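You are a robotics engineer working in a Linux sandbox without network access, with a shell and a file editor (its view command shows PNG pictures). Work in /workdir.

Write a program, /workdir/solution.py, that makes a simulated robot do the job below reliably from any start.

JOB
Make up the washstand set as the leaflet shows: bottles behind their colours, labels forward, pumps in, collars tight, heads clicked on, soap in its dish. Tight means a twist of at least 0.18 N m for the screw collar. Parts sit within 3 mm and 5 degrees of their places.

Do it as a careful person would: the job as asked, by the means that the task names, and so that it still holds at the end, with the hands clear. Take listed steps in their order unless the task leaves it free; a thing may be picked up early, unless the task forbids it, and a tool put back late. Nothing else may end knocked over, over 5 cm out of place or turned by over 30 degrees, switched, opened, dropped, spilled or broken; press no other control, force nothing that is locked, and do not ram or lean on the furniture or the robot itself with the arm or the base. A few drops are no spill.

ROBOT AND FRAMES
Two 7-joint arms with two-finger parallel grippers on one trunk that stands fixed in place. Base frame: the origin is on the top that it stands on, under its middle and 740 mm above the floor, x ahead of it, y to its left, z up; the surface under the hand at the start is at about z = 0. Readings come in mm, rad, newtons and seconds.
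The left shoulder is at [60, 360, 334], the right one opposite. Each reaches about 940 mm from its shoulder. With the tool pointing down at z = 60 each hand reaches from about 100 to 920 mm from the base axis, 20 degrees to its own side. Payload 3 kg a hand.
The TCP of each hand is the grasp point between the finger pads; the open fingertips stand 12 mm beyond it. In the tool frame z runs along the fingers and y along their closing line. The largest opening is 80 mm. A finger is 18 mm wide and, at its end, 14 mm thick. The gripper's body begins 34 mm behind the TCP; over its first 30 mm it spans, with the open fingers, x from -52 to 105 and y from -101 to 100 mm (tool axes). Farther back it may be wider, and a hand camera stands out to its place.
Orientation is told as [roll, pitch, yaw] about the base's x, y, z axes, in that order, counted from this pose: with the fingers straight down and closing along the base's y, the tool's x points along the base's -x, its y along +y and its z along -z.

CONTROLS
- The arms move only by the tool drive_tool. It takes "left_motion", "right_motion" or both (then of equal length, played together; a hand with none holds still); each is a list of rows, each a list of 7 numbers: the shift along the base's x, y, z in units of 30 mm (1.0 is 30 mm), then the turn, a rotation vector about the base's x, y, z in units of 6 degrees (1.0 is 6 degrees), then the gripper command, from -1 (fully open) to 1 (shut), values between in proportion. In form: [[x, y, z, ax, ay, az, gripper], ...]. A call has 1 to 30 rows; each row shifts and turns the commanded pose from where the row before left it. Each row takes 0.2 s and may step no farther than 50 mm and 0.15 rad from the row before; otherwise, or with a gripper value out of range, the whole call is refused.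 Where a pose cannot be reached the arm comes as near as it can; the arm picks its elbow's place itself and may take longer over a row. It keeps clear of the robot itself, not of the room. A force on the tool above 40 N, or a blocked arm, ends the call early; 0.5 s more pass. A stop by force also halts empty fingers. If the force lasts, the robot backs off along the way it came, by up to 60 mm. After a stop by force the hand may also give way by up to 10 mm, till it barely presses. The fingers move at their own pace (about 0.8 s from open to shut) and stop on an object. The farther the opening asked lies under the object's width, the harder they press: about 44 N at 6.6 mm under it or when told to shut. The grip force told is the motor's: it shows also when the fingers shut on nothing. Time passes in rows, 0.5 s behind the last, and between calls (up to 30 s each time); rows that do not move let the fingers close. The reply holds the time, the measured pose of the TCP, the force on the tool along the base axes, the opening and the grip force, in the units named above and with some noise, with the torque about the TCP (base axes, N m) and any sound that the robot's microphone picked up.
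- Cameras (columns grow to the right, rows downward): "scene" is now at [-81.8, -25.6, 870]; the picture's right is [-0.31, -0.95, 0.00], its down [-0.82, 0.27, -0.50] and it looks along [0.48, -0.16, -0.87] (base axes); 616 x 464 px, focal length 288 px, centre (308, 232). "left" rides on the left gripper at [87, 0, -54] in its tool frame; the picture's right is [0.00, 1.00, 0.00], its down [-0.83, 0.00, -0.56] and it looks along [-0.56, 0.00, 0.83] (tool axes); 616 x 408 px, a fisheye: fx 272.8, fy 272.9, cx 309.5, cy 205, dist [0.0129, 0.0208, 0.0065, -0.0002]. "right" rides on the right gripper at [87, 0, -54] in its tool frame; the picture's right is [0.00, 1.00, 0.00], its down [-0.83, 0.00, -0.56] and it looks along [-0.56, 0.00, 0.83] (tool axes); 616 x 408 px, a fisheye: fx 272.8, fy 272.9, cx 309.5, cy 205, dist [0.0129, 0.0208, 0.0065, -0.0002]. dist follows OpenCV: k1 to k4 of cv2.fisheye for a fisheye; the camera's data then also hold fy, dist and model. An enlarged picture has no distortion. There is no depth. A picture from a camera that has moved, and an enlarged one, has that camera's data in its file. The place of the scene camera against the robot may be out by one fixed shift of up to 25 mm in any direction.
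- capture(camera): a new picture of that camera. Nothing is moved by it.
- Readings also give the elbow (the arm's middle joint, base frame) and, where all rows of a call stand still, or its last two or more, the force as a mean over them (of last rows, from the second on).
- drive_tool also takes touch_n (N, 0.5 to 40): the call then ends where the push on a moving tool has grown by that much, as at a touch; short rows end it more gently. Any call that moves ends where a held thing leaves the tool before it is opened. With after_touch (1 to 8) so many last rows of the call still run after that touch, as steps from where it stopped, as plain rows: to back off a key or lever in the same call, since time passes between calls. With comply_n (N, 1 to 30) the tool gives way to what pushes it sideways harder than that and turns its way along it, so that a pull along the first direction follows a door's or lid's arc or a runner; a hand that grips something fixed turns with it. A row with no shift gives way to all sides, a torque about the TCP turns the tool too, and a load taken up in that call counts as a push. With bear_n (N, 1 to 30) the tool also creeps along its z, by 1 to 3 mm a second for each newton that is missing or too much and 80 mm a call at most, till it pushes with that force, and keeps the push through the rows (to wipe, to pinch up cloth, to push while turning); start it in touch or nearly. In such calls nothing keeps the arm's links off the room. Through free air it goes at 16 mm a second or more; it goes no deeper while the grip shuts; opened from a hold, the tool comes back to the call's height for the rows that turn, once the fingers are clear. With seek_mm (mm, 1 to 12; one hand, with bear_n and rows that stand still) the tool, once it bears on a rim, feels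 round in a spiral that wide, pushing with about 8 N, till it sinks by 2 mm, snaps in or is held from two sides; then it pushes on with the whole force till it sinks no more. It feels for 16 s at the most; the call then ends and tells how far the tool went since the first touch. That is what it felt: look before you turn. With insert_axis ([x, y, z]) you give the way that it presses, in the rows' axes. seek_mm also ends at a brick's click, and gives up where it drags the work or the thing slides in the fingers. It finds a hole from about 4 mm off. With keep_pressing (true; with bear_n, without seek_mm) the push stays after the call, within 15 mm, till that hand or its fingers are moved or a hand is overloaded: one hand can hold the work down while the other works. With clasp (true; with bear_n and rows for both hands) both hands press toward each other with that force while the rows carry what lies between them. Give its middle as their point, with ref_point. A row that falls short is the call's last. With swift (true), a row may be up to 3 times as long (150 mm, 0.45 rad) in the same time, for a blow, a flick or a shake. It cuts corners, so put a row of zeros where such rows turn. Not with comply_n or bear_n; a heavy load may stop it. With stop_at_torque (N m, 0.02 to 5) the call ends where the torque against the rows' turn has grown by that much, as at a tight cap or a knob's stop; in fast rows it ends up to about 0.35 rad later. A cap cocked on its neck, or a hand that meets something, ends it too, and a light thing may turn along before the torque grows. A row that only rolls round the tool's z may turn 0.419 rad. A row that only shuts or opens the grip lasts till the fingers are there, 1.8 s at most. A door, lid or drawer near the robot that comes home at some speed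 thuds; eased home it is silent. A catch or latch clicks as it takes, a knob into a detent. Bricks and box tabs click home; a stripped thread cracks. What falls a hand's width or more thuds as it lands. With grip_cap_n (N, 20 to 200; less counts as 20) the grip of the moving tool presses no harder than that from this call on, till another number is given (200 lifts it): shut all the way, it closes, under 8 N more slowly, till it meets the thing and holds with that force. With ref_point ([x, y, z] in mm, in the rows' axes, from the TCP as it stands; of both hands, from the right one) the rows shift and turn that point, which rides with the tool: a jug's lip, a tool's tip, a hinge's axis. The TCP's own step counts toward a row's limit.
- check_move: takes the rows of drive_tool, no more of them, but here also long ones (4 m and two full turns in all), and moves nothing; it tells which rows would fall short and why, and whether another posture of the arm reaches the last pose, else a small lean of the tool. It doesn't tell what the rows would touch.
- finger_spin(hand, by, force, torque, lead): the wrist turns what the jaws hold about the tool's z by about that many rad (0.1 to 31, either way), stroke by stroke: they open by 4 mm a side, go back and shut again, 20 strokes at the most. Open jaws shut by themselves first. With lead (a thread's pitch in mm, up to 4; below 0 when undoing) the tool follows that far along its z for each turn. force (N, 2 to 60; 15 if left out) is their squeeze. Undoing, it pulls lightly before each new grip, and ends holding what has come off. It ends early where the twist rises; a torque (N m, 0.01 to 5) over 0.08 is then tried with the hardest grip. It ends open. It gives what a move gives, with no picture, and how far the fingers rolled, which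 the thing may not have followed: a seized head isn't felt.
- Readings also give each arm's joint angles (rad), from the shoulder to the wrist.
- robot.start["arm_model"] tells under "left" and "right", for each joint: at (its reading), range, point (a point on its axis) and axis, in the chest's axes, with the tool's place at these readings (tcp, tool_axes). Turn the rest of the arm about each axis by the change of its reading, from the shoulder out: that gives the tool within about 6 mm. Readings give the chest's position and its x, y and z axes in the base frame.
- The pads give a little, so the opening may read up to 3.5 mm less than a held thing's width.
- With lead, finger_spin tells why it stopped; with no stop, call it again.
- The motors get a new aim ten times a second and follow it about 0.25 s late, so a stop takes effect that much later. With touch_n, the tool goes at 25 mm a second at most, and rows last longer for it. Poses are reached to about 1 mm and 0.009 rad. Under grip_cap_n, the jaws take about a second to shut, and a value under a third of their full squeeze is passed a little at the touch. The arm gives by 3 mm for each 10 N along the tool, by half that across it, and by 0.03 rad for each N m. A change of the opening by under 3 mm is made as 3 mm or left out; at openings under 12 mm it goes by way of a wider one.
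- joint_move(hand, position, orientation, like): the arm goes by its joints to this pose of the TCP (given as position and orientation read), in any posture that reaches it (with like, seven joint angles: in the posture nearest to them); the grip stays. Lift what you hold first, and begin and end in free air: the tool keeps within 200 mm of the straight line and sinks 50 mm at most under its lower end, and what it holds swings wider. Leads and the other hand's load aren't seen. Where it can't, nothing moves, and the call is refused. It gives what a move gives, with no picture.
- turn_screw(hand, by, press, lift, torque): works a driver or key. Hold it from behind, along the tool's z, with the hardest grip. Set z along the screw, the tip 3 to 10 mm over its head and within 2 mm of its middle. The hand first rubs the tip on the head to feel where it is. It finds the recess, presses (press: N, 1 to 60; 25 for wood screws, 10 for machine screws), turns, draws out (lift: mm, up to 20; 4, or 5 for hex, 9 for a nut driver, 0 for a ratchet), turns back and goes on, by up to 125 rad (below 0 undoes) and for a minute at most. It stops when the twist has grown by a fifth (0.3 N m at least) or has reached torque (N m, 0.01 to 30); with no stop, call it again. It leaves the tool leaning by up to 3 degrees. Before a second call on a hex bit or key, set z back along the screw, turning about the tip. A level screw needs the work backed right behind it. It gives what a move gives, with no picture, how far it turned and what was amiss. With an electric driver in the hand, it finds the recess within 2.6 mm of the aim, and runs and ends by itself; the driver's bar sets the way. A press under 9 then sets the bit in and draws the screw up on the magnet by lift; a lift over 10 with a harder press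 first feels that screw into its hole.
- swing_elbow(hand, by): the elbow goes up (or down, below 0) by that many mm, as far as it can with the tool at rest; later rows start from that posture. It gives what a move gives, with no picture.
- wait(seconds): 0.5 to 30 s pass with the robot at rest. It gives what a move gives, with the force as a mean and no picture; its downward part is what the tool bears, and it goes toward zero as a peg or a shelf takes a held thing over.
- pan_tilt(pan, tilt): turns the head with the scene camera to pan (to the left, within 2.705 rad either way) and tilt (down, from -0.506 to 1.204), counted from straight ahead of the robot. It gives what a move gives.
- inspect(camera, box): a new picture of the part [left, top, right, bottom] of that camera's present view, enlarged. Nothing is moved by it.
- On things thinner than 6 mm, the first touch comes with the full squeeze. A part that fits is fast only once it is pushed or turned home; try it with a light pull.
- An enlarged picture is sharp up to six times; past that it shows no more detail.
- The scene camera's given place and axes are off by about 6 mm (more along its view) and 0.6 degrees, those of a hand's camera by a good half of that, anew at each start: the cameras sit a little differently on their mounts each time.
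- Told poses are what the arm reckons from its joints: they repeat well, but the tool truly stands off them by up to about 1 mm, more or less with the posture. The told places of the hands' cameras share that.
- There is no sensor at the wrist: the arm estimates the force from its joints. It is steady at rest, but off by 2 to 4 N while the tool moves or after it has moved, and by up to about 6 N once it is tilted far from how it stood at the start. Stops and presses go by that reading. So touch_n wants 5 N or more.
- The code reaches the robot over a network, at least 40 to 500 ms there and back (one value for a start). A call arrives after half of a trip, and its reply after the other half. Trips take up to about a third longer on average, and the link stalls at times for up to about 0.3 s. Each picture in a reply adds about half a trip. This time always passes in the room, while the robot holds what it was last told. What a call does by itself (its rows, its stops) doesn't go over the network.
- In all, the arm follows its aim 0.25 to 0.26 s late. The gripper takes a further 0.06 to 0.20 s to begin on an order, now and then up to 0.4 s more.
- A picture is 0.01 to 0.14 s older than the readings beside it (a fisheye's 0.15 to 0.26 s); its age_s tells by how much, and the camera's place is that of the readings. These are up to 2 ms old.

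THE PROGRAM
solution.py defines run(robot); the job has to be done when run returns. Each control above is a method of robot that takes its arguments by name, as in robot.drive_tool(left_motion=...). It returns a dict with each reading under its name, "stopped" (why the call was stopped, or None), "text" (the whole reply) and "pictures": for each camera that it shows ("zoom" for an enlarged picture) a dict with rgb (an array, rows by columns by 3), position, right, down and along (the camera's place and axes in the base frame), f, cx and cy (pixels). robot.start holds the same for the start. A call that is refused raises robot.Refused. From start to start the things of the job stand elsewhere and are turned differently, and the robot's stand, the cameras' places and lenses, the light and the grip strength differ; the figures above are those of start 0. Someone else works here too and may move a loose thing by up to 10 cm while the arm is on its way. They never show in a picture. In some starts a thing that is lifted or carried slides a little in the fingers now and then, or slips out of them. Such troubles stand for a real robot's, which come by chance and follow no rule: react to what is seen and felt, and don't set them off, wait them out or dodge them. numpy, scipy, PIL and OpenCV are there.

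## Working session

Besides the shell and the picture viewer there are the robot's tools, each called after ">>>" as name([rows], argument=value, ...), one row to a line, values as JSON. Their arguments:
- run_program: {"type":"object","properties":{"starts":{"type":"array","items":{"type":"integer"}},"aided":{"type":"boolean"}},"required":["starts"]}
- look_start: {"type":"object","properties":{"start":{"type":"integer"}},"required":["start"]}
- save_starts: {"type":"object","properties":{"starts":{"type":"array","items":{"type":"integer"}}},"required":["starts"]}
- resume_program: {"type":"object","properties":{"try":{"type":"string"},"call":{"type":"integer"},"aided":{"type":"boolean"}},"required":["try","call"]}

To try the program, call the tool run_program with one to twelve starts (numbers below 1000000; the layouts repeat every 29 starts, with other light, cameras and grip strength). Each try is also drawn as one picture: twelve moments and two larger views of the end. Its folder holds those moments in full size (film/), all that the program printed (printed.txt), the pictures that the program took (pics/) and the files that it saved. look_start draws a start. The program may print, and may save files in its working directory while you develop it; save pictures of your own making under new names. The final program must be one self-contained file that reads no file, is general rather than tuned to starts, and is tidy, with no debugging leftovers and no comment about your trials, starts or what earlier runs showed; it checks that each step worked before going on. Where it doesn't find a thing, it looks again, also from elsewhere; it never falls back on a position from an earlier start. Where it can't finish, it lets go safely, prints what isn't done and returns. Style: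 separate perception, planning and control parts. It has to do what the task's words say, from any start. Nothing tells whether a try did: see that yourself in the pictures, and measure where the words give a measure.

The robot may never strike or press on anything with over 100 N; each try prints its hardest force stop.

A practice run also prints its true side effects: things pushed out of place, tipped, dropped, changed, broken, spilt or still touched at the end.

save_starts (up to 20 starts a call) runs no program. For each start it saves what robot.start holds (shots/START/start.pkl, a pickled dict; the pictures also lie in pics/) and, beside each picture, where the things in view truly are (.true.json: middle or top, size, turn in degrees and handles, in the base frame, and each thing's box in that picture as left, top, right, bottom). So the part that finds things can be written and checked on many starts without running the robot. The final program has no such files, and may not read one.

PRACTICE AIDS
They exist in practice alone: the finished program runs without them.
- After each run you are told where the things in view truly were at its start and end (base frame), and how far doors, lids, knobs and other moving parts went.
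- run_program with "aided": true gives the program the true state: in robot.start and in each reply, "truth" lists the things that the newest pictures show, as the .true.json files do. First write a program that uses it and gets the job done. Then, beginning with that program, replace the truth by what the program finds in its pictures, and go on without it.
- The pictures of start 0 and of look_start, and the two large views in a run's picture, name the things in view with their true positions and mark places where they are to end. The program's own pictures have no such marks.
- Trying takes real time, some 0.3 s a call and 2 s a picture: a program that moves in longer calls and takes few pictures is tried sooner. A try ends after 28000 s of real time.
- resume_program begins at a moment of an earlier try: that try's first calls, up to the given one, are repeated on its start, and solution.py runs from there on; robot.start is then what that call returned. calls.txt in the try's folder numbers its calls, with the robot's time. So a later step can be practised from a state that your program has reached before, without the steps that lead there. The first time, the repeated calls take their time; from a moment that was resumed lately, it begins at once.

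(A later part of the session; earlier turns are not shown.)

```bash
cd /workdir && ls && wc -l src/* && md5sum solution.py && cat src/p4_plan.py
```

```text
dev
mont.py
pics
runs
shots
solution.py
src
src_v1
src_v2
src_v3
src_v4
start0
tmp
   193 src/p1_shapes.py
   167 src/p1b_models.py
   286 src/p2_see.py
   313 src/p3_find.py
   623 src/p4_plan.py
   237 src/p5_control.py
   775 src/p6_job.py
  2594 total
171c2c65433ef099966d6a8adae5efbb  solution.py


# ======================================================================================
# Planning
# ======================================================================================

SHOULDER, LEFT_SHOULDER = np.array([[60.0, -360.0, 334.0], [60.0, 360.0, 334.0]])
JOINT_RANGE = np.array([[-2.862, -1.728, -2.862, 0.105, -2.862, -0.576, -3.648],
                        [2.862, 1.728, 2.862, 3.037, 2.862, 3.124, 2.077]])
JOINT_RESERVE = np.array([0.1, 0.1, 0.1, 0.02, 0.1, 0.08, 0.08])
PAD_DEPTH = 3.0              # the pads' middle lies this far beyond the TCP
FOOT_ROOM = 23.0             # the robot refuses to bring its hand nearer than this to the arm's foot
FAR = 60.0                   # clearances beyond this count alike


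def azimuth_of(points):
    return np.arctan2(points[..., 1] - SHOULDER[1], points[..., 0] - SHOULDER[0])


def radius_of(points):
    return np.linalg.norm(points[..., :2] - SHOULDER[:2], axis=-1)


def heading_of(tool):
    return np.arctan2(-tool[..., 0, 1], tool[..., 1, 1])


def distances(tools, tool):
    """How far tool poses are from one pose, in mm; a turn counts by what it does to the hand's ends."""
    return np.linalg.norm((tools - tool)[..., :3, :], axis=-2) @ (100, 100, 0, 1)


def arm_frames(joints):
    """The tool's pose, the elbow, the wrist and the wrist's bending axis for rows of joint angles."""
    q1, q2, q3, q4, q5, q6, q7 = joints.T
    upper_arm = turn(2, q1) @ turn(1, q2) @ turn(2, q3)
    forearm = upper_arm @ turn(1, q4)
    hand = forearm @ turn(2, q5) @ turn(1, q6)
    elbow = SHOULDER + upper_arm @ (82.5, 0, 316)
    wrist = elbow + forearm @ (-82.5, 0, 384)
    return make_pose(wrist + hand @ (-88, 0, 207), hand @ turn(2, q7)), elbow, wrist, hand[..., 1]


def own_gaps(joints):
    """How much room the forearm and the hand leave to the arm's own shoulder and column."""
    tools, elbow, wrist, axis = arm_frames(joints)
    hinge = 72 * turn(2, joints[:, 0])[:, :, 1]
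    shoulder = SHOULDER + np.stack([hinge, -hinge] + [0 * hinge - drop * UP for drop in (0, 80, 160)])
    balls = [(0.75 * wrist + 0.25 * elbow + 80 * axis, 104), (wrist + 60 * axis, 143), (wrist - 45 * axis, 124)]
    balls += [(tools[:, :3] @ (*centre, 1), reach) for centre, reach in (
        ((0, 0, -215), 146), ((0, 75, -75), 144), ((0, -75, -75), 144), ((90, 0, -65), 134))]
    return np.min([np.linalg.norm(shoulder - centre, axis=2).min(0) - reach for centre, reach in balls], 0)


def postures(tools, near=None):
    """For each tool pose the easiest joint angles that reach it, and how strained they are (inf: none do).

    The last joint is tried all over its range; the other six then follow in closed form. If near gives joint
    angles for each pose, only such postures count as a short straight move of the tool leads to from those.
    """
    if len(tools) > 300:
        halves = [postures(tools[half], near if near is None else near[half]) for half in (np.s_[:300], np.s_[300:])]
        return tuple(map(np.concatenate, zip(*halves)))
    tip, middle = tools[:, :3, 3], JOINT_RANGE.mean(0)
    q7 = (azimuth_of(tip) - heading_of(tools))[:, None] + np.tile(np.arange(-180, 180, 6) * DEG, 2)
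    branch = np.repeat((1, -1), q7.shape[1] // 2)
    hand = tools[:, None, :3, :3] @ turn(2, -q7)
    span = tip[:, None] - hand @ (-88, 0, 207) - SHOULDER
    upper, lower = np.hypot(82.5, 316), np.hypot(82.5, 384)
    with np.errstate(invalid='ignore'):
        q4 = (np.arccos(((span ** 2).sum(2) - upper ** 2 - lower ** 2) / (2 * upper * lower))
              + np.arctan2(82.5, 316) + np.arctan2(82.5, 384))
        in_forearm = turn(1, -q4) @ (82.5, 0, 316) + (-82.5, 0, 384)
        x, y, z = np.einsum('nkij,nki->jnk', hand, span)
        q6 = branch * np.arccos(in_forearm[..., 2] / np.hypot(x, z)) - np.arctan2(x, z)
        q5 = np.arctan2(0, in_forearm[..., 0]) - np.arctan2(y, x * np.cos(q6) + z * np.sin(q6))
        arm = hand @ turn(1, -q6) @ turn(2, -q5) @ turn(1, -q4)
        side = np.where(arm[..., 2, 0] > 0, -1, 1)
        q1 = np.arctan2(side * arm[..., 1, 2], side * arm[..., 0, 2])
        q2 = side * np.arccos(np.clip(arm[..., 2, 2], -1, 1))
        q3 = np.arctan2(side * arm[..., 2, 1], -side * arm[..., 2, 0])
        joints = middle + wrap(np.stack([q1, q2, q3, q4, q5, q6, q7], -1) - middle)
        spare = np.minimum(joints - JOINT_RANGE[0], JOINT_RANGE[1] - joints) / JOINT_RESERVE
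        strain = (2 * ramp(spare, 4, 1).sum(2) + 0.4 * q3 ** 2 + joints[..., 4] ** 2
                  + 20 * ramp((arm @ (82.5, 0, 316))[..., 2], 200, 0))
        strain[~(spare > 1).all(2)] = np.inf
    live = np.isfinite(strain)
    room = own_gaps(joints[live])
    strain[live] += np.where(room > 2, 2 * ramp(room, 30, 0), np.inf)
    change = np.zeros_like(joints) if near is None else np.nan_to_num(joints - near[:, None])
    strain[np.linalg.norm(change[..., 4:], axis=2) > 1.2] = np.inf
    rows, best = np.arange(len(tools)), (strain + 6 * (change ** 2).sum(2)).argmin(1)
    return np.nan_to_num(joints[rows, best]), strain[rows, best]


def posture_before(tool, onward=None):
    """The posture for a tool pose, and its strain; if it can be had, one that leads on to that for the onward pose."""
    joints, strain = postures(tool[None])
    if onward is not None:
        later, later_strain = postures(onward[None])
        leading, leading_strain = postures(tool[None], later)
        if np.isfinite(later_strain + leading_strain):
            joints, strain = leading, leading_strain
    return joints[0], strain[0]


def box_gaps(tools, boxes, points, as_drums=False, far=FAR):
    """For each tool pose, the least distance from the boxes that ride on it to the points."""
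    gaps = np.full(len(tools), far)
    boxes = np.array(boxes, np.float32)
    low, high = boxes[:, 0].min(0) - far, boxes[:, 1].max(0) + far
    for index, tool in enumerate(tools):
        local = ((points - tool[:3, 3]) @ tool[:3, :3]).astype(np.float32)
        if as_drums:
            local[:, 0], local[:, 1] = np.hypot(local[:, 0], local[:, 1]), 0
        local = local[((local > low) & (local < high)).all(1)]
        if len(local):
            beyond = np.maximum(boxes[:, 0, None] - local, local - boxes[:, 1, None])
            distances = np.linalg.norm(np.maximum(beyond, 0), axis=2) + np.minimum(beyond.max(2), 0)
            gaps[index] = min(far, distances.min())
    return gaps


def forearm_gaps(joints, points):
    """For each posture, the least distance to the points from the wrist's hub, a drum, and from the forearm."""
    def squares(centres):
        return (centres ** 2).sum(1)[:, None] + (points ** 2).sum(1) - 2 * centres @ points.T
    _, elbow, wrist, axis = arm_frames(joints)
    hub = wrist + 33 * axis
    along = axis @ points.T - (hub * axis).sum(1)[:, None]
    beyond = np.maximum([np.sqrt(abs(squares(hub) - along ** 2)) - 55, abs(along) - 92], 0)
    gaps = [np.hypot(*beyond).min(1, initial=FAR), hub[:, 2] - 55 * np.hypot(*axis.T[:2]) - 92 * abs(axis[:, 2])]
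    for share, aside in ((0.3, 60), (0.3, -40), (0.6, 20), (0.6, -20)):
        centres = wrist + share * (elbow - wrist) + aside * axis
        gaps += [np.sqrt(squares(centres).min(1, initial=1e6)) - 66, centres[:, 2] - 66]
    return np.min(gaps, 0)


def table_gaps(tools, boxes):
    corners = np.vstack([box_corners(extent) for extent in boxes])
    return (tools[:, 2, :3] @ corners.T).min(1) + tools[:, 2, 3]


class Obstacles:
    """The things that the arm has to miss. Hosts are those that the fingers work on; way is how the hand rises."""

    def __init__(self, scene, without=None, hosts=(), way=UP):
        def skins(group):
            return np.vstack([place(thing.pose, thing.shape.skin) for thing in group])
        self.all, self.foreign = skins(scene.others(without)), skins(scene.others(without, *hosts))
        self.tall = self.all[(self.all[:, 2] > 90) & (radius_of(self.all) > 110)]
        self.foot, self.barred, self.way = skins([scene.foot]), scene.barred, way

    def clearance(self, tools, joints, opening, load=None):
        """The least gap from fingers, hand, forearm and load (its grasp and boxes) to anything."""
        if not len(tools):
            return np.zeros(0)
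        low, high = tools[:, :3, 3].min(0), tools[:, :3, 3].max(0)

        def near(points, reach):
            return points[np.linalg.norm(points - np.clip(points, low, high), axis=1) < reach + FAR]
        fingers = finger_boxes(opening)
        gaps = [box_gaps(tools, fingers, near(self.foreign, 80)), table_gaps(tools, fingers) + 3,
                box_gaps(tools, HAND_BOXES, near(self.all, 180)), table_gaps(tools, HAND_BOXES),
                box_gaps(tools, HAND_BOXES, near(self.foot, 180), far=FAR + FOOT_ROOM) - FOOT_ROOM,
                box_gaps(tools, WRIST_DRUMS, near(self.tall, 300), as_drums=True)]
        if load:
            carried = tools @ inverse(load[0])
            gaps += [box_gaps(carried, load[1], near(self.foreign, 140)), table_gaps(carried, load[1])]
        return np.min(gaps + [forearm_gaps(joints, near(self.tall, 480))], 0)

    def costs(self, tools, opening, rises=(0,), least=2.5):
        """How awkward each tool pose is, also when lifted by the rises; inf where it can't be had."""
        costs, below = np.zeros(len(tools)), np.zeros((len(tools), 7))
        for rise in sorted(rises):
            live = np.flatnonzero(np.isfinite(costs))
            lifted = shifted(tools[live], rise * self.way)
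            joints, strain = postures(lifted, below[live] if rise else None)
            below[live] = joints
            gaps, reached = np.zeros(len(live)), np.isfinite(strain)
            gaps[reached] = self.clearance(lifted[reached], joints[reached], opening)
            for tool in self.barred:
                strain += 15 * ramp(distances(lifted, tool), 110, 30)
            costs[live] = np.where(gaps > least, np.maximum(costs[live], strain + 30 / np.maximum(gaps, 1)), np.inf)
        return costs


@dataclass
class Grasps:
    """Ways to hold a part. Those of one family are alike once the part is in its place."""
    poses: np.ndarray        # the tool in the part's frame
    widths: np.ndarray
    families: np.ndarray
    costs: np.ndarray


def tip_drop(lean):
    """How far the fingertips reach below the pads' middle at a lean in degrees."""
    return 9 * np.cos(lean * DEG) + 9.5 * abs(np.sin(lean * DEG))


def grasps_of(kind, cramped=False):
    """The grasps on a standing part, or the wider choice for one that is hard to get at."""
    grips, leans, depths, offsets = kind.grips, kind.leans, (0,), (0,)
    if cramped:
        leans, depths, offsets = range(-32, 57, 3), (0, 4), (-7, 7)
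        if not kind.look_alike:
            grips = [(heading + aside, *rest) for heading, *rest in grips for aside in (-5, 0, 5)]
    spout = np.vstack([tube((0, -y, 17.8), (0, -y - 1, 17.8), 3.3) for y in range(13, 36, 3)])
    rows, families = [], {}
    for (heading, width, y, cost), lean, depth, offset in itertools.product(grips, leans, depths, offsets):
        rotation = tool_rotation(heading * DEG, lean * DEG)
        pads = (0, y, max(kind.grip_height, kind.tip_floor + tip_drop(lean))) + offset * turn(2, heading * DEG)[:, 0]
        pose = make_pose(pads - (PAD_DEPTH + depth) * rotation[:, 2], rotation)
        if kind is HEADS and y == 0 and box_gaps(pose[None], finger_boxes(width), spout)[0] < 1:
            continue
        mirrored = kind.symmetry == 180 and heading >= 180
        family = (heading % kind.symmetry if kind.symmetry else 0, -y if mirrored else y, lean, depth, offset)
        rows.append((pose, width, families.setdefault(family, len(families)), cost + (lean / 18) ** 2 + depth / 2))
    return Grasps(*map(np.array, zip(*rows)))


def fallen_grasps(part):
    """The grasps on a part that has fallen over, with the fingers closing on the level and clear of its floor."""
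    axis, rows = part.pose[:3, 2], []
    for point, line, width in part.kind.holds:
        across = part.pose[:3, :3] @ line
        if abs(across[2]) > 0.72:
            continue
        if abs(axis[2]) < 0.7 and not line[2]:
            across = np.cross(axis, UP)
        for side, lean in itertools.product((0, np.pi), range(-35, 56, 5)):
            rotation = tool_rotation(np.arctan2(-across[0], across[1]) + side, lean * DEG)
            pads = place(part.pose, point)
            pads[2] = max(pads[2], max(part.floor, 0) + 0.5 + tip_drop(lean))
            tool = make_pose(pads - PAD_DEPTH * rotation[:, 2], rotation)
            rows.append((inverse(part.pose) @ tool, width, 0, (lean / 30) ** 2))
    return Grasps(*map(np.array, zip(*rows)))


def grasp_costs(obstacles, grasps, pose, play, rises, wanted=None):
    """The cost of each grasp on a part at this pose, with the fingers so much wider than the part."""
    tools = pose @ grasps.poses
    usable = np.full(len(tools), True) if wanted is None else wanted
    costs = np.full(len(tools), np.inf)
    for width in set(grasps.widths[usable]):
        group = usable & (grasps.widths == width)
        costs[group] = obstacles.costs(tools[group], min(80, width + play), rises)
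    return costs


def best_pairs(grasps, picks, puts):
    """(cost, grasp to pick with, grasp to put down with) for each family, the cheapest first."""
    pairs = []
    for family in set(grasps.families):
        members = np.flatnonzero(grasps.families == family)
        pick, put = members[picks[members].argmin()], members[puts[members].argmin()]
        pairs.append((picks[pick] + puts[put] + grasps.costs[pick], pick, put))
    return sorted(pair for pair in pairs if np.isfinite(pair[0]))


def routes_over(start, goal):
    """The straight way between two postures, then ways that pass ever higher over the table."""
    yield [start, goal]
    for height, reach in itertools.product((155, 225, 265, 315, 370, 430), (700, 430)):
        overs = arm_frames(np.array([start, goal]))[0]
        overs[:, 2, 3] = np.maximum(overs[:, 2, 3], height)
        radii, outward = radius_of(overs[:, :3, 3]), turn(2, azimuth_of(overs[:, :3, 3]))[:, :, 0]
        overs[:, :3, 3] -= np.maximum(radii - reach, 0)[:, None] * outward
        for _ in range(5):
            joints, strain = postures(overs)
            overs[:, :3, 3] += 25 * (strain > 3)[:, None] * outward
        if np.isfinite(strain).all():
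            yield [start, *joints, goal]


def search_route(is_free, start, goal):
    """A way between two postures from two random trees that grow toward easy postures and toward each other."""
    random = np.random.default_rng(0)
    azimuths = random.uniform(-1.5, 1.7, 300)
    easy, strain = postures(np.array([
        make_pose(place(flat_pose(*SHOULDER[:2], 0, azimuth), random.uniform((280, 0, 100), (600, 0, 450))),
< truncated lines 306-378 >
...0.7 * end_gaps) + margin / 300 * distances(tools[:, None], end_tools) - 2
        wanted = np.minimum(margin, wanted.min(1))
        return all((room(tools[part], samples[part]) >= wanted[part]).all() for part in (np.s_[2::6], np.s_[:]))

    for floor, margin in ((NECK_TOP + 12, 25), (0, 25), (0, 9)):
        route = next(filter(is_free, routes_over(start, goal)), None)
        if not route and not floor:
            out, home = (way_out(is_free, room, end) for end in ends)
            middle = (next(filter(is_free, routes_over(out[-1], home[-1])), None)
                      or search_route(is_free, out[-1], home[-1]))
            route = middle and out[:-1] + middle + home[-2::-1]
        if route:
            return shortened(route, is_free)
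    raise NoWay('there is no free way for the arm')


def view_poses(target, distance, headings, leans):
    """Tool poses from which the camera has the target in the part of its view that is free of the fingers."""
    rotations = np.array([tool_rotation(heading, lean) for heading in headings for lean in leans])
    sight = np.array([-np.sin(24 * DEG), 0, np.cos(24 * DEG)])
    return make_pose(target - rotations @ (CAMERA_IN_TOOL[:3, 3] + distance * sight), rotations)


def survey_poses(variant):
    """Tool poses high over the table whose pictures together show all of it. Each variant has its own."""
    stations = [(-62, 21), (-40, -6), (-18, 21), (4, -6), (26, 21), (44, -6), (70, -2), (70, 21)]
    aside, reach, height = [(0, 330, 380), (-10, 390, 370), (8, 360, 340)][variant % 3]
    return [make_pose(place(flat_pose(*SHOULDER[:2], 0, (azimuth + aside) * DEG), (reach, 0, height)),
                      tool_rotation((azimuth + aside) * DEG, lean * DEG)) for azimuth, lean in stations]


def plan_view(scene, joints, points, distance=230, heading=None, leans=(-10, 5, 20, 35), lowest=175, normals=None):
    """A tool pose near the present posture with a clear view of the points, about from the heading if given.

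    Points that have normals are only seen from the side that they face.
    """
    headings = np.arange(0, 360, 30) * DEG if heading is None else heading + np.arange(-45, 46, 15) * DEG
    obstacles, screens, best = Obstacles(scene), scene.screens(), (np.inf, None)
    for farther in (0, 60, 130):
        tools = view_poses(points.mean(0), distance + farther, headings, np.array(leans) * DEG)
        costs = obstacles.costs(tools, 80, least=18) + np.where(tools[:, 2, 3] < lowest, np.inf, farther / 15)
        costs += 0.5 * np.linalg.norm(postures(tools)[0] - joints, axis=1) + 20 * ramp(tools[:, 0, 3], 100, 0)
        if heading is not None:
            costs += 4 * abs(wrap(heading_of(tools) - heading))
        for cost, tool in zip(costs[costs < best[0]], tools[costs < best[0]]):
            eye = place(tool, CAMERA_IN_TOOL[:3, 3])
            unseen = blocked(eye, points + 0.1 * (eye - points), screens)
            if normals is not None:
                unseen |= (unit(eye - points) * normals).sum(1) < 0.3
            if unseen.mean() < 0.85 and cost + 30 * unseen.mean() < best[0]:
                best = (cost + 30 * unseen.mean(), tool)
    if best[1] is None:
        raise NoWay('there is no place to look from')
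    return best[1]


PICK_PLAY, PUT_PLAY = 16, 10         # by so much the fingers open wider than the part
LOW_HOVER = 10
DETOUR = 14                          # the cost of putting a part down on its way
LAID, FLIPPED = 60, 120              # the cost of leaving it on its side, or upside down


@dataclass
class Transfer:
    """A way to take a part: the tool in the part's frame when it grips, and as it counts from then on."""
    cost: float
    part: Thing
    pick: np.ndarray
    put: np.ndarray
    width: float
    direct: bool = True      # the part can go on to its seat without being put down
    cramped: bool = False    # the hand has room only close to the grasp

    @property
    def hover(self):
        return LOW_HOVER if self.cramped else HOVER

    @property
    def lift(self):
        return LOW_HOVER if self.cramped else self.part.kind.lift


def pick_costs(scene, part, grasps, hosts, wanted=None, cramped=False):
    hosts = [part] + [host for host in hosts if np.linalg.norm((host.middle - part.middle)[:2]) < host.shape.radius]
    rises = (0, LOW_HOVER) if cramped else {0, HOVER, part.kind.lift}
    return grasp_costs(Obstacles(scene, hosts=hosts), grasps, part.pose, PICK_PLAY, rises, wanted)


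def put_costs(scene, part, grasps, seat, wanted=None):
    obstacles = Obstacles(scene, part, seat.hosts, seat.way())
    return grasp_costs(obstacles, grasps, seat.goal(), PUT_PLAY, {0, HOVER, seat.rise}, wanted)


def plan_transfers(scene, part, seat):
    """The ways to take an upright part straight to its seat, one for each family of grasps."""
    grasps = grasps_of(part.kind)
    picks = pick_costs(scene, part, grasps, seat.hosts + seat.sources)
    puts = put_costs(scene, part, grasps, seat, np.isin(grasps.families, grasps.families[np.isfinite(picks)]))
    return [Transfer(cost, part, grasps.poses[pick], grasps.poses[put], grasps.widths[pick])
            for cost, pick, put in best_pairs(grasps, picks, puts)]


def open_places(scene, part, count=5):
    """A few bare places on the table that are easy to reach and far from the other things."""
    things = Obstacles(scene, part).all
    room = cKDTree(things[things[:, 2] < 300, :2]).query(scene.bare)[0]
    merits = (np.minimum(room, 120) - 0.15 * abs(radius_of(scene.bare) - 450)
              - 0.03 * np.linalg.norm(scene.bare - part.pose[:2, 3], axis=1))
    chosen = []
    for index in np.argsort(-merits):
        if room[index] > 50 and all(np.linalg.norm(scene.bare[index] - other) > 60 for other in chosen):
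            chosen.append(scene.bare[index])
    return [(*spot, 0) for spot in chosen[:count]]


def ways_to_rest(part, grasp, width):
    """(cost, pose) for the ways in which the table lets a part be put down with this grasp, the best first.

    Best is upright, or so nearly that the part falls onto its foot; next, on its side.
    """
    fingers, rests = grasp[:3, 2], []
    for cost, down, spare in ((0, -UP, part.kind.rights), (LAID, unit(fingers * (1, 1, 0)), 15), (FLIPPED, UP, 0)):
        for miss in range(0, spare + 1, 5) if down @ fingers > -0.5 and down @ down > 0.5 else ():
            below = down + np.tan(miss * DEG) * unit(fingers - (fingers @ down) * down)
            rest = part.shape.resting(unit(below))
            tool = (rest @ grasp)[None]
            fall = max(0, -table_gaps(tool, finger_boxes(width))[0])
            if unit(below) @ fingers > 0.45 and fall < 4 and table_gaps(tool, HAND_BOXES)[0] + fall > 4:
                topple = place(rest, part.shape.bulk)[2] / 2 if cost else 0
                rests.append((cost + miss / 3 + fall + topple, raised(rest, fall)))
    return rests


def aside_poses(scene, part, grasp, width):
    """(cost, pose) for where a part held by this grasp can be let go: in the open, or a pump in its stand."""
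    obstacles, places = Obstacles(scene, part), open_places(scene, part)
    for cost, rest in ways_to_rest(part, grasp, width):
        spots = places
        if part.kind is INSERTS and tilt_of(rest) < DEG:
            spots = [(hole - rest)[:3, 3] for hole in scene.holes() if not scene.part_at(hole[:3, 3], part)]
        if spots:
            goals = np.array([flat_pose(*spot, yaw * DEG) @ rest for spot in spots for yaw in ALL_ROUND[::2]])
            costs = obstacles.costs(goals @ grasp, min(80, width + PUT_PLAY), (0, part.kind.lift))
            costs += cost + np.repeat(np.arange(len(spots)), len(goals) // len(spots))
            if np.isfinite(costs.min()):
                return [(costs[index], goals[index]) for index in np.argsort(costs)[:np.isfinite(costs).sum()]]
    return []


def plan_aside(scene, part, grasp, width, seat=None):
    """The pose in which to put a part down for a while, such that it then gets on well: onto its foot, or to a seat."""
    def to_foot(pose):
        moved.pose = pose
        return (pick_costs(later, moved, grasps, [], wanted) + grasps.costs).min()

    def to_seat(pose):
        moved.pose = flat_pose(*pose[:2, 3], 0, yaw_of(pose))
        pairs = best_pairs(grasps, pick_costs(later, moved, grasps, [], wanted), puts)
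        return pairs[0][0] if pairs else np.inf

    choices = aside_poses(scene, part, grasp, width)
    if not choices:
        raise Trouble(f'there is no place to put the {part.name} down')
    later, moved = copy.copy(scene), copy.copy(part)
    later.things, moved.pose = scene.others(part) + [moved], choices[0][1]
    if tilt_of(moved.pose) > 45 * DEG:
        grasps, onward = fallen_grasps(moved), to_foot
        state = LAID if tilt_of(moved.pose) < 135 * DEG else FLIPPED
        wanted = np.array([any(cost < state for cost, _ in ways_to_rest(part, *hold))
                           for hold in zip(grasps.poses, grasps.widths)])
    elif seat and part.kind is not INSERTS and part.front_known:
        grasps, onward, choices = grasps_of(part.kind), to_seat, choices[:24]
        puts = put_costs(scene, part, grasps, seat)
        wanted = np.isin(grasps.families, grasps.families[np.isfinite(puts)])
    else:
        return moved.pose
    return min(choices, key=lambda choice: choice[0] + min(99, onward(choice[1])))[1]


def hemmed_in(scene, caddy):
    """The small loose parts that will be much harder to grip once the bottles stand in the caddy with their pumps."""
    def cost(state, part):
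        grasps = grasps_of(part.kind) if part.upright else fallen_grasps(part)
        return (pick_costs(state, part, grasps, []) + grasps.costs).min()
    later = copy.copy(scene)
    later.things = scene.others(*scene.loose(BOTTLES), *scene.loose(INSERTS))
    for x, (shape, height) in itertools.product(POCKET_X, ((BOTTLE, 0), (INSERT, NECK_TOP))):
        later.add('', shape, caddy.pose @ flat_pose(x, POCKET_Y, POCKET_FLOOR + height))
    return [part for kind in (COLLARS, HEADS, SOAPS) for part in scene.loose(kind)
            if np.linalg.norm(part.middle - caddy.middle) < 240 and cost(later, part) >= max(12, cost(scene, part) + 2)]


def plan_rescue(scene, part, hosts):
    """The best ways, if there are any, to take a part such that it can be put down in the open, upright if it can."""
    plans = []
    for cramped in (False, True):
        if cramped and (any(plan.cost < 2 * DETOUR + 10 for plan in plans) or part.pose[2, 3] > 100):
            break
        grasps = grasps_of(part.kind, cramped) if part.upright else fallen_grasps(part)
        leans = (180 - tilt_of(grasps.poses) / DEG) * part.upright
        costs = pick_costs(scene, part, grasps, hosts, cramped=cramped) + grasps.costs + np.maximum(leans - 40, 0) / 4
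        choices = [(costs[index] + rest[0], index) for index in np.argsort(costs)[:min(150, np.isfinite(costs).sum())]
                   for rest in ways_to_rest(part, grasps.poses[index], grasps.widths[index])[:1]]
        for hope, index in sorted(choices)[:25]:
            grasp, width = grasps.poses[index], grasps.widths[index]
            for cost, _ in aside_poses(scene, part, grasp, width)[:1]:
                plans.append(Transfer(costs[index] + cost * (not part.upright) + DETOUR + 10 * cramped,
                                      part, grasp, grasp, width, False, cramped))
            if plans and plans[-1].cramped == cramped and plans[-1].cost < hope + DETOUR + 10 * cramped + 20:
                break
    return plans


def peep_pose(obstacles, tool, opening, load, points, poor):
    """A pose at or beside the given one from which the load leaves the points in view, unlike the poor ones."""
    away = turn(2, heading_of(tool))[:, 0]
    tools = np.array([spun(shifted(tool, aside * away + up * UP), tool[:3, 3], angle * DEG)
                      for angle in (0, 25, -25, 45, -45)[:5 if poor else 1]
                      for aside, up in ((0, 0), (15, 0), (30, 0), (30, 20), (45, 15), (0, 30), (60, 25))])
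    joints, strain = postures(tools)
    gaps = obstacles.clearance(tools, joints, opening, load)
    costs = np.arange(len(tools)) * 0.02 + sum(abs(wrap(heading_of(tools) - heading_of(pose))) < 0.3 for pose in poor)
    for index, pose in enumerate(tools):
        screens = [(pose, hand_screens(opening)), (pose @ inverse(load[0]), np.array(load[1]) + [[-3], [3]])]
        costs[index] += blocked(place(pose, CAMERA_IN_TOOL[:3, 3]), points, screens).mean()
    costs[1:][np.isinf(strain[1:]) | (gaps[1:] < min(8, gaps[0] - 0.5))] = np.inf
    return tools[costs.argmin()]


def plan_strokes(scene, stack, collar):
    """The tool in the collar's frame at the start of a clockwise stroke, and the angle free for the stroke."""
    grasps, obstacles = grasps_of(COLLARS), Obstacles(scene, hosts=stack)
    grasps.poses = raised(grasps.poses, 1.5)
    tight = flat_pose(*collar.pose[:2, 3], POCKET_FLOOR + COLLAR_TIGHT)
    costs = grasp_costs(obstacles, grasps, tight, 12, (0, HOVER)) + grasps.costs
    wrists = postures(tight @ grasps.poses)[0][:, 6]
    best = (np.inf, None, 0)
    for family in set(grasps.families):
        members = np.flatnonzero(grasps.families == family)
        for first, steps in itertools.product(range(len(members)), (2, 3, 4, 6, 8)):
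            span = members[(first - np.arange(steps + 1)) % len(members)]
            cost = costs[span].max() + 30 / steps
            if cost < best[0] and (abs(np.diff(wrists[span])) < 0.7).all():
                best = (cost, grasps.poses[span[0]], steps * 2 * np.pi / len(members))
    if best[1] is None:
        raise Trouble('there is no room to turn the collar')
    return best[1:]


def plan_press(scene, stack, opening):
    """The tool's pose when the fingertips, or their lower edges if the hand leans, rest on the top of a head."""
    top, tools, costs = place(stack[-1].pose, HEAD_TOP * UP), [], []
    for heading, lean in itertools.product(ALL_ROUND, LEANS):
        rotation = tool_rotation(heading * DEG, lean * DEG)
        tools.append(make_pose(top - rotation @ (-np.clip(lean, -8, 8), 0, 12), rotation))
        costs.append((lean / 10) ** 2)
    costs += Obstacles(scene, hosts=stack).costs(np.array(tools), opening, (0, HOVER))
    if np.isinf(costs.min()):
        raise Trouble('there is no room to press the head')
    return tools[costs.argmin()]


def plan_regrip(scene, stack, start, goal):
    """The grasp, and its width, with which the top part of a stack can be led from one pose to another."""
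    grasps, obstacles = grasps_of(stack[-1].kind), Obstacles(scene, hosts=stack)
    costs = grasps.costs + sum(grasp_costs(obstacles, grasps, pose, PICK_PLAY, (0, HOVER)) for pose in (start, goal))
    if np.isinf(costs.min()):
        raise Trouble(f'there is no room to grip the {stack[-1].name} in the set')
    return grasps.poses[costs.argmin()], grasps.widths[costs.argmin()]
```

```bash
cd /workdir && sed -n 300,385p src/p4_plan.py; cat src/p1b_models.py
```

```text
def way_out(is_free, room, start):
    """Postures that lead out of a cramped one, by small random steps toward more room, height and ease."""
    def ease(joints):
        tools = arm_frames(joints)[0]
        return (np.minimum(room(tools, joints), 35) + 0.5 * np.minimum(own_gaps(joints), 35)
                + 0.25 * np.minimum(tools[:, 2, 3], 280) + 0.15 * np.minimum(radius_of(tools[:, :3, 3]), 360)
                - 40 * tools[:, 2, 2] - abs(joints[:, [2, 4]]) @ (5, 10))
    random, way, trend = np.random.default_rng(0), [start], np.zeros(7)
    for _ in range(30):
        steps = random.normal(0, 1, (40, 7)) * random.uniform(0.01, 0.1, (40, 1)) * (1, 1, 1, 1, 2, 2, 2)
        steps += random.uniform(0, 1.5, (40, 1)) * trend
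        tries = np.clip(way[-1] + np.vstack([np.zeros(7), steps]), JOINT_RANGE[0] + 0.015, JOINT_RANGE[1] - 0.015)
        eases = ease(tries)
        best = next((index for index in np.argsort(-eases)[:6]
                     if eases[index] > eases[0] + 0.5 and is_free([way[-1], tries[index]])), None)
        trend = trend / 2 if best is None else tries[best] - way[-1]
        if best is not None:
            way.append(tries[best])
    return way


def shortened(route, is_free):
    """The route without the postures that it can do without."""
    short = [0]
    while short[-1] < len(route) - 1:
        here = short[-1]
        fars = np.unique(np.geomspace(1, len(route) - 1 - here, 9).round().astype(int))[:0:-1] + here
        short.append(next((far for far in fars if is_free([route[here], route[far]])), here + 1))
    return [route[index] for index in short]


def plan_route(obstacles, start, goal, opening, load=None):
    """Postures that lead from the start posture to the goal posture, clear of the things and of the arm itself.

    If it can, the route passes over the height of a bottle, since a bottle may not be where it was seen.
    """
    def room(tools, joints):
        return obstacles.clearance(tools, joints, opening, load)
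    start = np.clip(start, JOINT_RANGE[0] + 0.015, JOINT_RANGE[1] - 0.015)
    ends = np.array([start, goal])
    end_tools = arm_frames(ends)[0]
    end_gaps, own_room = room(end_tools, ends), min(0, own_gaps(ends).min() - 1)
    steepest = min(np.cos(50 * DEG), -end_tools[:, 2, 2].max() - 0.1)
    lowest = table_gaps(end_tools @ inverse(load[0]), load[1]) if load else end_tools[:, 2, 3] - 12
    hang = (end_tools[:, 2, 3] - lowest).max()

    def is_free(route):
        samples = np.vstack([np.linspace(a, b, 2 + int((abs(b - a) / (*6 * [0.05], 0.15)).max()))
                             for a, b in zip(route, route[1:])])
        tools = arm_frames(samples)[0]
        under_way = np.linalg.norm(tools[:, None, :2, 3] - end_tools[:, :2, 3], axis=2).min(1) > 40
        if (((samples < JOINT_RANGE[0] + 0.01) | (samples > JOINT_RANGE[1] - 0.01)).any()
                or own_gaps(samples).min() < own_room or -tools[:, 2, 2].max() < steepest
                or (tools[under_way, 2, 3] - hang < floor).any()):
            return False
        wanted = np.minimum(end_gaps, 0.7 * end_gaps) + margin / 300 * distances(tools[:, None], end_tools) - 2
        wanted = np.minimum(margin, wanted.min(1))
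        return all((room(tools[part], samples[part]) >= wanted[part]).all() for part in (np.s_[2::6], np.s_[:]))

    for floor, margin in ((NECK_TOP + 12, 25), (0, 25), (0, 9)):
        route = next(filter(is_free, routes_over(start, goal)), None)
        if not route and not floor:
            out, home = (way_out(is_free, room, end) for end in ends)
            middle = (next(filter(is_free, routes_over(out[-1], home[-1])), None)
                      or search_route(is_free, out[-1], home[-1]))
            route = middle and out[:-1] + middle + home[-2::-1]
        if route:
            return shortened(route, is_free)
    raise NoWay('there is no free way for the arm')


def view_poses(target, distance, headings, leans):
    """Tool poses from which the camera has the target in the part of its view that is free of the fingers."""
    rotations = np.array([tool_rotation(heading, lean) for heading in headings for lean in leans])
    sight = np.array([-np.sin(24 * DEG), 0, np.cos(24 * DEG)])
    return make_pose(target - rotations @ (CAMERA_IN_TOOL[:3, 3] + distance * sight), rotations)


def survey_poses(variant):
    """Tool poses high over the table whose pictures together show all of it. Each variant has its own."""
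    stations = [(-62, 21), (-40, -6), (-18, 21), (4, -6), (26, 21), (44, -6), (70, -2), (70, 21)]
    aside, reach, height = [(0, 330, 380), (-10, 390, 370), (8, 360, 340)][variant % 3]
    return [make_pose(place(flat_pose(*SHOULDER[:2], 0, (azimuth + aside) * DEG), (reach, 0, height)),
                      tool_rotation((azimuth + aside) * DEG, lean * DEG)) for azimuth, lean in stations]




def rounded_square(half, radius, z):
    quarter = np.linspace(0, np.pi / 2, 7)
    arc = np.stack([half - radius * (1 - np.cos(quarter)), half - radius * (1 - np.sin(quarter)), np.full(7, z)], 1)
    return np.vstack([arc @ turn(2, k * np.pi / 2).T for k in range(4)])


def finger_boxes(opening, margin=0.0):
    half, grow = opening / 2, np.array([[-margin], [margin]])
    return [np.sort(extent * (1, side, 1), 0) + grow for side in (-1, 1) for extent in (
        box(9.5, (half, half + 15), (-6, 12)),
        box(10, (half + 4, half + 21), (-18, -6)),
        box(10.5, (half + 10, half + 27), (-34, -18)))]


# The hand without its fingers, in the tool frame: body, block, camera on its stalk, cable and knob.
HAND_BOXES = [box(21, 102, (-60, -34)), box(24, 104, (-112, -60)), box((-52, 0), 19, (-82, -43)),
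              box((0, 80), 6, (-98, -64)), box((76, 100), 14, (-82, -46)), box((76, 109), 14, (-72, -57)),
              box(8, (0, 104), (-126, -112)), box(26, (-91, 0), (-158, -112))]
WRIST_DRUMS = [box(33, 1, (-108, -85)), box(45, 1, (-300, -108))]      # round about the tool's axis


def hand_screens(opening):
    """What of the hand hides things from its own camera."""
    return finger_boxes(opening, 1.3) + [box((-30, 22), 105, (-110, -33))]


# The caddy's front is its -y side; so are a bottle's label and a head's spout.
BOTTLE_COLOURS = ('yellow', 'green', 'purple')
POCKET_X, POCKET_Y, POCKET_FLOOR = (-80.0, 0.0, 80.0), 35.4, 12.0
MARK_Y, BLOCK_TOP, LEDGE_TOP = -2.0, 36.0, 18.2
DISH = np.array([0.0, -45.0, 12.0])
STAND_HOLES, STAND_TOP = (-60.0, 0.0, 60.0), 124.0
NECK_TOP = 113.0             # this and the next heights count from the bottle's foot
COLLAR_LOOSE, COLLAR_TIGHT = 107.5, 100.0
HEAD_HOME = 135.0
HEAD_TOP = 23.7              # from the head's own foot
THREAD_PITCH = 2.9

CADDY = Shape(
    pieces=[], boxes=[box(122, (-6.3, 73), (0, BLOCK_TOP)), box(122, (-73, -6.3), (0, LEDGE_TOP))],
    creases=np.vstack([rectangle(0, 33.35, 122, 39.65, BLOCK_TOP)[1:], rectangle(0, -49, 122, 24, LEDGE_TOP)[[0, 1, 3]],
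                       rectangle(*DISH[:2], 34.65, 23.7, LEDGE_TOP),
                       *[rectangle(x, POCKET_Y, 28.2, 28.2, BLOCK_TOP) for x in POCKET_X]]))
BOTTLE = Shape(
    pieces=[np.vstack([rounded_square(*level) for level in (
        (22, 1, 0), (24.8, 2.5, 1.5), (26, 3.6, 5), (26, 3.6, 83.5), (24.9, 3.6, 88), (21, 3.6, 93))]),
        lathe((11.9, 93), (11.9, NECK_TOP))],
    boxes=[box(26, 26, (0, 91)), box(12, 12, (91, NECK_TOP))], creases=loop(ring(8.9, NECK_TOP)))
BOTTLE_BODY = Shape(BOTTLE.pieces[:1], BOTTLE.boxes[:1])
INSERT = Shape(
    pieces=[lathe((12.15, 0), (12.15, 2.6)), lathe((7, 2.6), (7, 14.5), (6, 15.5)),
            lathe((4, 15.5), (4, 32.6), (3.1, 33.9)), lathe((7.8, 0), (7.8, -34.5), (2.65, -48)),
            lathe((2.65, -48), (2.65, -105))],
    boxes=[box(12, 12, (0, 2.6)), box(7, 7, (-45, 15.5)), box(4, 4, (-105, 34))])
COLLAR = Shape(pieces=[lathe((15.85, 0), (15.95, 18.4))], boxes=[box(15, 15, (0, 18.4))],
               creases=np.vstack([loop(ring(7.8, 18.4)), loop(ring(13.3, 0))]))
HEAD = Shape(
    pieces=[lathe((7.9, 0), (7.9, 11.8)),
            lathe((12.35, 11.8), (12.85, 12.3), (12.85, 22), (12.35, 22.7), (6, HEAD_TOP)),
            tube((0, 0, 17.8), (0, -31, 17.8), 3.3), tube((0, -30, 18.3), (0, -34.8, 13.6), 3)],
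    boxes=[box(7.8, 7.8, (0, 12)), box(12, 12, (12, 24)), box(3.3, (-36, 0), (12, 21))])
SOAP = Shape(pieces=[rounded_box(31.05, 20.1, 0, 23.8, 5.2)], boxes=[box(31, 20, (0, 24))])
STAND = Shape([], [box(100, 40, (0, 10)), box(100, 18, (0, STAND_TOP))])
LEAFLET = Shape(
    pieces=[], boxes=[box(208, 95 * (1 - level / 8), (33 * level - 33, 33 * level - 1)) for level in range(1, 8)],
    creases=loop([(-210, -96.5, 0), (210, -96.5, 0), (210, 0, 265), (-210, 0, 265)]),
    skin=np.vstack([sheet((-210, -97, 0), (420, 0, 0), (0, 96, 265), (16, 7)),
                    sheet((-210, 97, 0), (420, 0, 0), (0, -96, 265), (40, 20))]))
WALL = Shape([], [box(380, (70, 72), (0, 700))])      # a bound for the wall behind the leaflet, in its frame
MAST = Shape([], [box(42, 42, (0, 80)), box((-110, 74), 29, (75, 104))]
             + [box((-24 - z / 8, 26 - z / 9), 16 + z / 60, (z, z + 100)) for z in range(100, 900, 100)])
ARM_FOOT = Shape([], [box((-155, 0), 97, (0, 40)), box((-140, 0), 75, (0, 140)), box(72, 72, (0, 400))])
ARM_FOOT.skin = np.vstack([box_skin(extent, 18) for extent in ARM_FOOT.boxes[:2]]
                          + [ring(73 if z < 150 else 64, z, 28) for z in range(0, 400, 15)])
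PARKED_HAND = Shape([], [box(125, 125, (-20, 300))])


ALL_ROUND = range(0, 360, 15)
LEANS = (-30, -20, -10, 0, 10, 20, 27, 34, 41, 48, 54)      # degrees; above 0 the camera's side of the hand rises
HOVER = 55                   # the hand looks from so far above its grasp


@dataclass(eq=False)
class Kind:
    """How parts of one sort look, lie and may be gripped."""
    name: str
    shape: Shape
    colours: tuple
    number: int              # of each colour
    spots: list              # it is searched for as a spot at such a height and of such a radius
    grip_height: float       # of the pads' middle on the upright part
    tip_floor: float         # the fingertips stay above this height on it
    grips: list              # on it: the hand's heading (degrees), width, y of the pads' middle, cost
    holds: list              # on a fallen part: the pads' middle, their closing line, width
    downs: list              # the directions of it that can point down when it rests, the usual one first
    symmetry: int            # the part fits its place after a turn by this many degrees; 0: after any
    look_alike: int          # its outline is the same after a turn by this many degrees; 0: after any
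    squeeze: float           # N
    rights: int = 0          # let go with a tilt of up to so many degrees, it falls onto its foot
    bore: float = 0.0        # the radius of the opening in its foot
    leans: tuple = LEANS     # of the hand on the upright part
    lift: float = HOVER      # it is taken up straight by so many mm


BOTTLES = Kind(
    'bottle', BOTTLE, BOTTLE_COLOURS, number=1, spots=[(60, 28)], grip_height=82, tip_floor=72,
    grips=[(heading, 52, 0, 0) for heading in (0, 90, 180, 270)],
    holds=[(height * UP, line, 52) for height in (80, 50, 20) for line in np.eye(3)[:2]],
    downs=[-UP, (1, 0, 0)], symmetry=360, look_alike=90, squeeze=26, rights=5)
INSERTS = Kind(
    'pump', INSERT, ('pale',), number=3, spots=[(17, 16), (108, 14)], grip_height=13.5, tip_floor=4.2,
    grips=[(heading, 14, 0, 0) for heading in ALL_ROUND],
    holds=[(17.5 * UP, (0, 1, 0), 14), (-19 * UP, (0, 1, 0), 15.6)],
    downs=[(1, 0, -0.09), -UP], symmetry=0, look_alike=0, squeeze=24, leans=LEANS[:-1], lift=120)
COLLARS = Kind(
    'collar', COLLAR, ('black',), number=3, spots=[(17, 16)], grip_height=15, tip_floor=3.5,
    grips=[(heading, 32, 0, 0) for heading in ALL_ROUND],
    holds=[(12 * UP, line, 32) for line in ring(1, 0, 12)[:6]] + [(9.2 * UP, UP, 18.4)],
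    downs=[-UP, UP, (1, 0, 0)], symmetry=0, look_alike=0, squeeze=22, rights=35, bore=13.3)
HEADS = Kind(
    'head', HEAD, ('black',), number=3, spots=COLLARS.spots, grip_height=17, tip_floor=3.5,
    grips=[(side + off, 25.4, 0, (off / 25) ** 2) for side in (90, 270) for off in range(-36, 37, 12)]
    + [(side, 49, -11.7, 8) for side in (0, 180)],
    holds=[((0, -11.7, 15), (0, 1, 0), 49), (17 * UP, (1, 0, 0), 25.4), (11.85 * UP, UP, 23.7)],
    downs=[-UP, UP, (0, -0.47, -0.88), (0.96, -0.28, 0), (-0.96, -0.28, 0),
           (0.88, -0.28, -0.37), (-0.88, -0.28, -0.37)],
    symmetry=360, look_alike=360, squeeze=48, rights=15, bore=4.2)
SOAPS = Kind(
    'soap', SOAP, ('pink',), number=1, spots=[(17, 24)], grip_height=20, tip_floor=11,
    grips=[(side, 62, y, abs(y) / 4) for side in (90, 270) for y in (-8, -4, 0, 4, 8)]
    + [(side, 40, 0, 0) for side in (0, 180)],
    holds=[(14 * UP, (1, 0, 0), 62), (11.9 * UP, UP, 23.8)],
    downs=[-UP, (0, 1, 0)], symmetry=180, look_alike=180, squeeze=20, rights=25, leans=(-25, -15, -6, -3) + LEANS)


@dataclass(eq=False)
class Thing:
    name: str
    shape: Shape
    pose: np.ndarray
    colour: str = None
    kind: Kind = None
    seated: bool = False     # it is in its place in the set
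    fast: bool = False       # it is screwed tight or clicked on
    front_known: bool = True

    @property
    def corners(self):
        return place(self.pose, box_corners(self.shape.bounds))

    @property
    def middle(self):
        return place(self.pose, self.shape.middle)

    @property
    def floor(self):
        return place(self.pose, np.vstack(self.shape.pieces))[:, 2].min()

    @property
    def upright(self):
        return tilt_of(self.pose) < 20 * DEG

    @property
    def screen(self):
        return self.pose, self.shape.boxes
```

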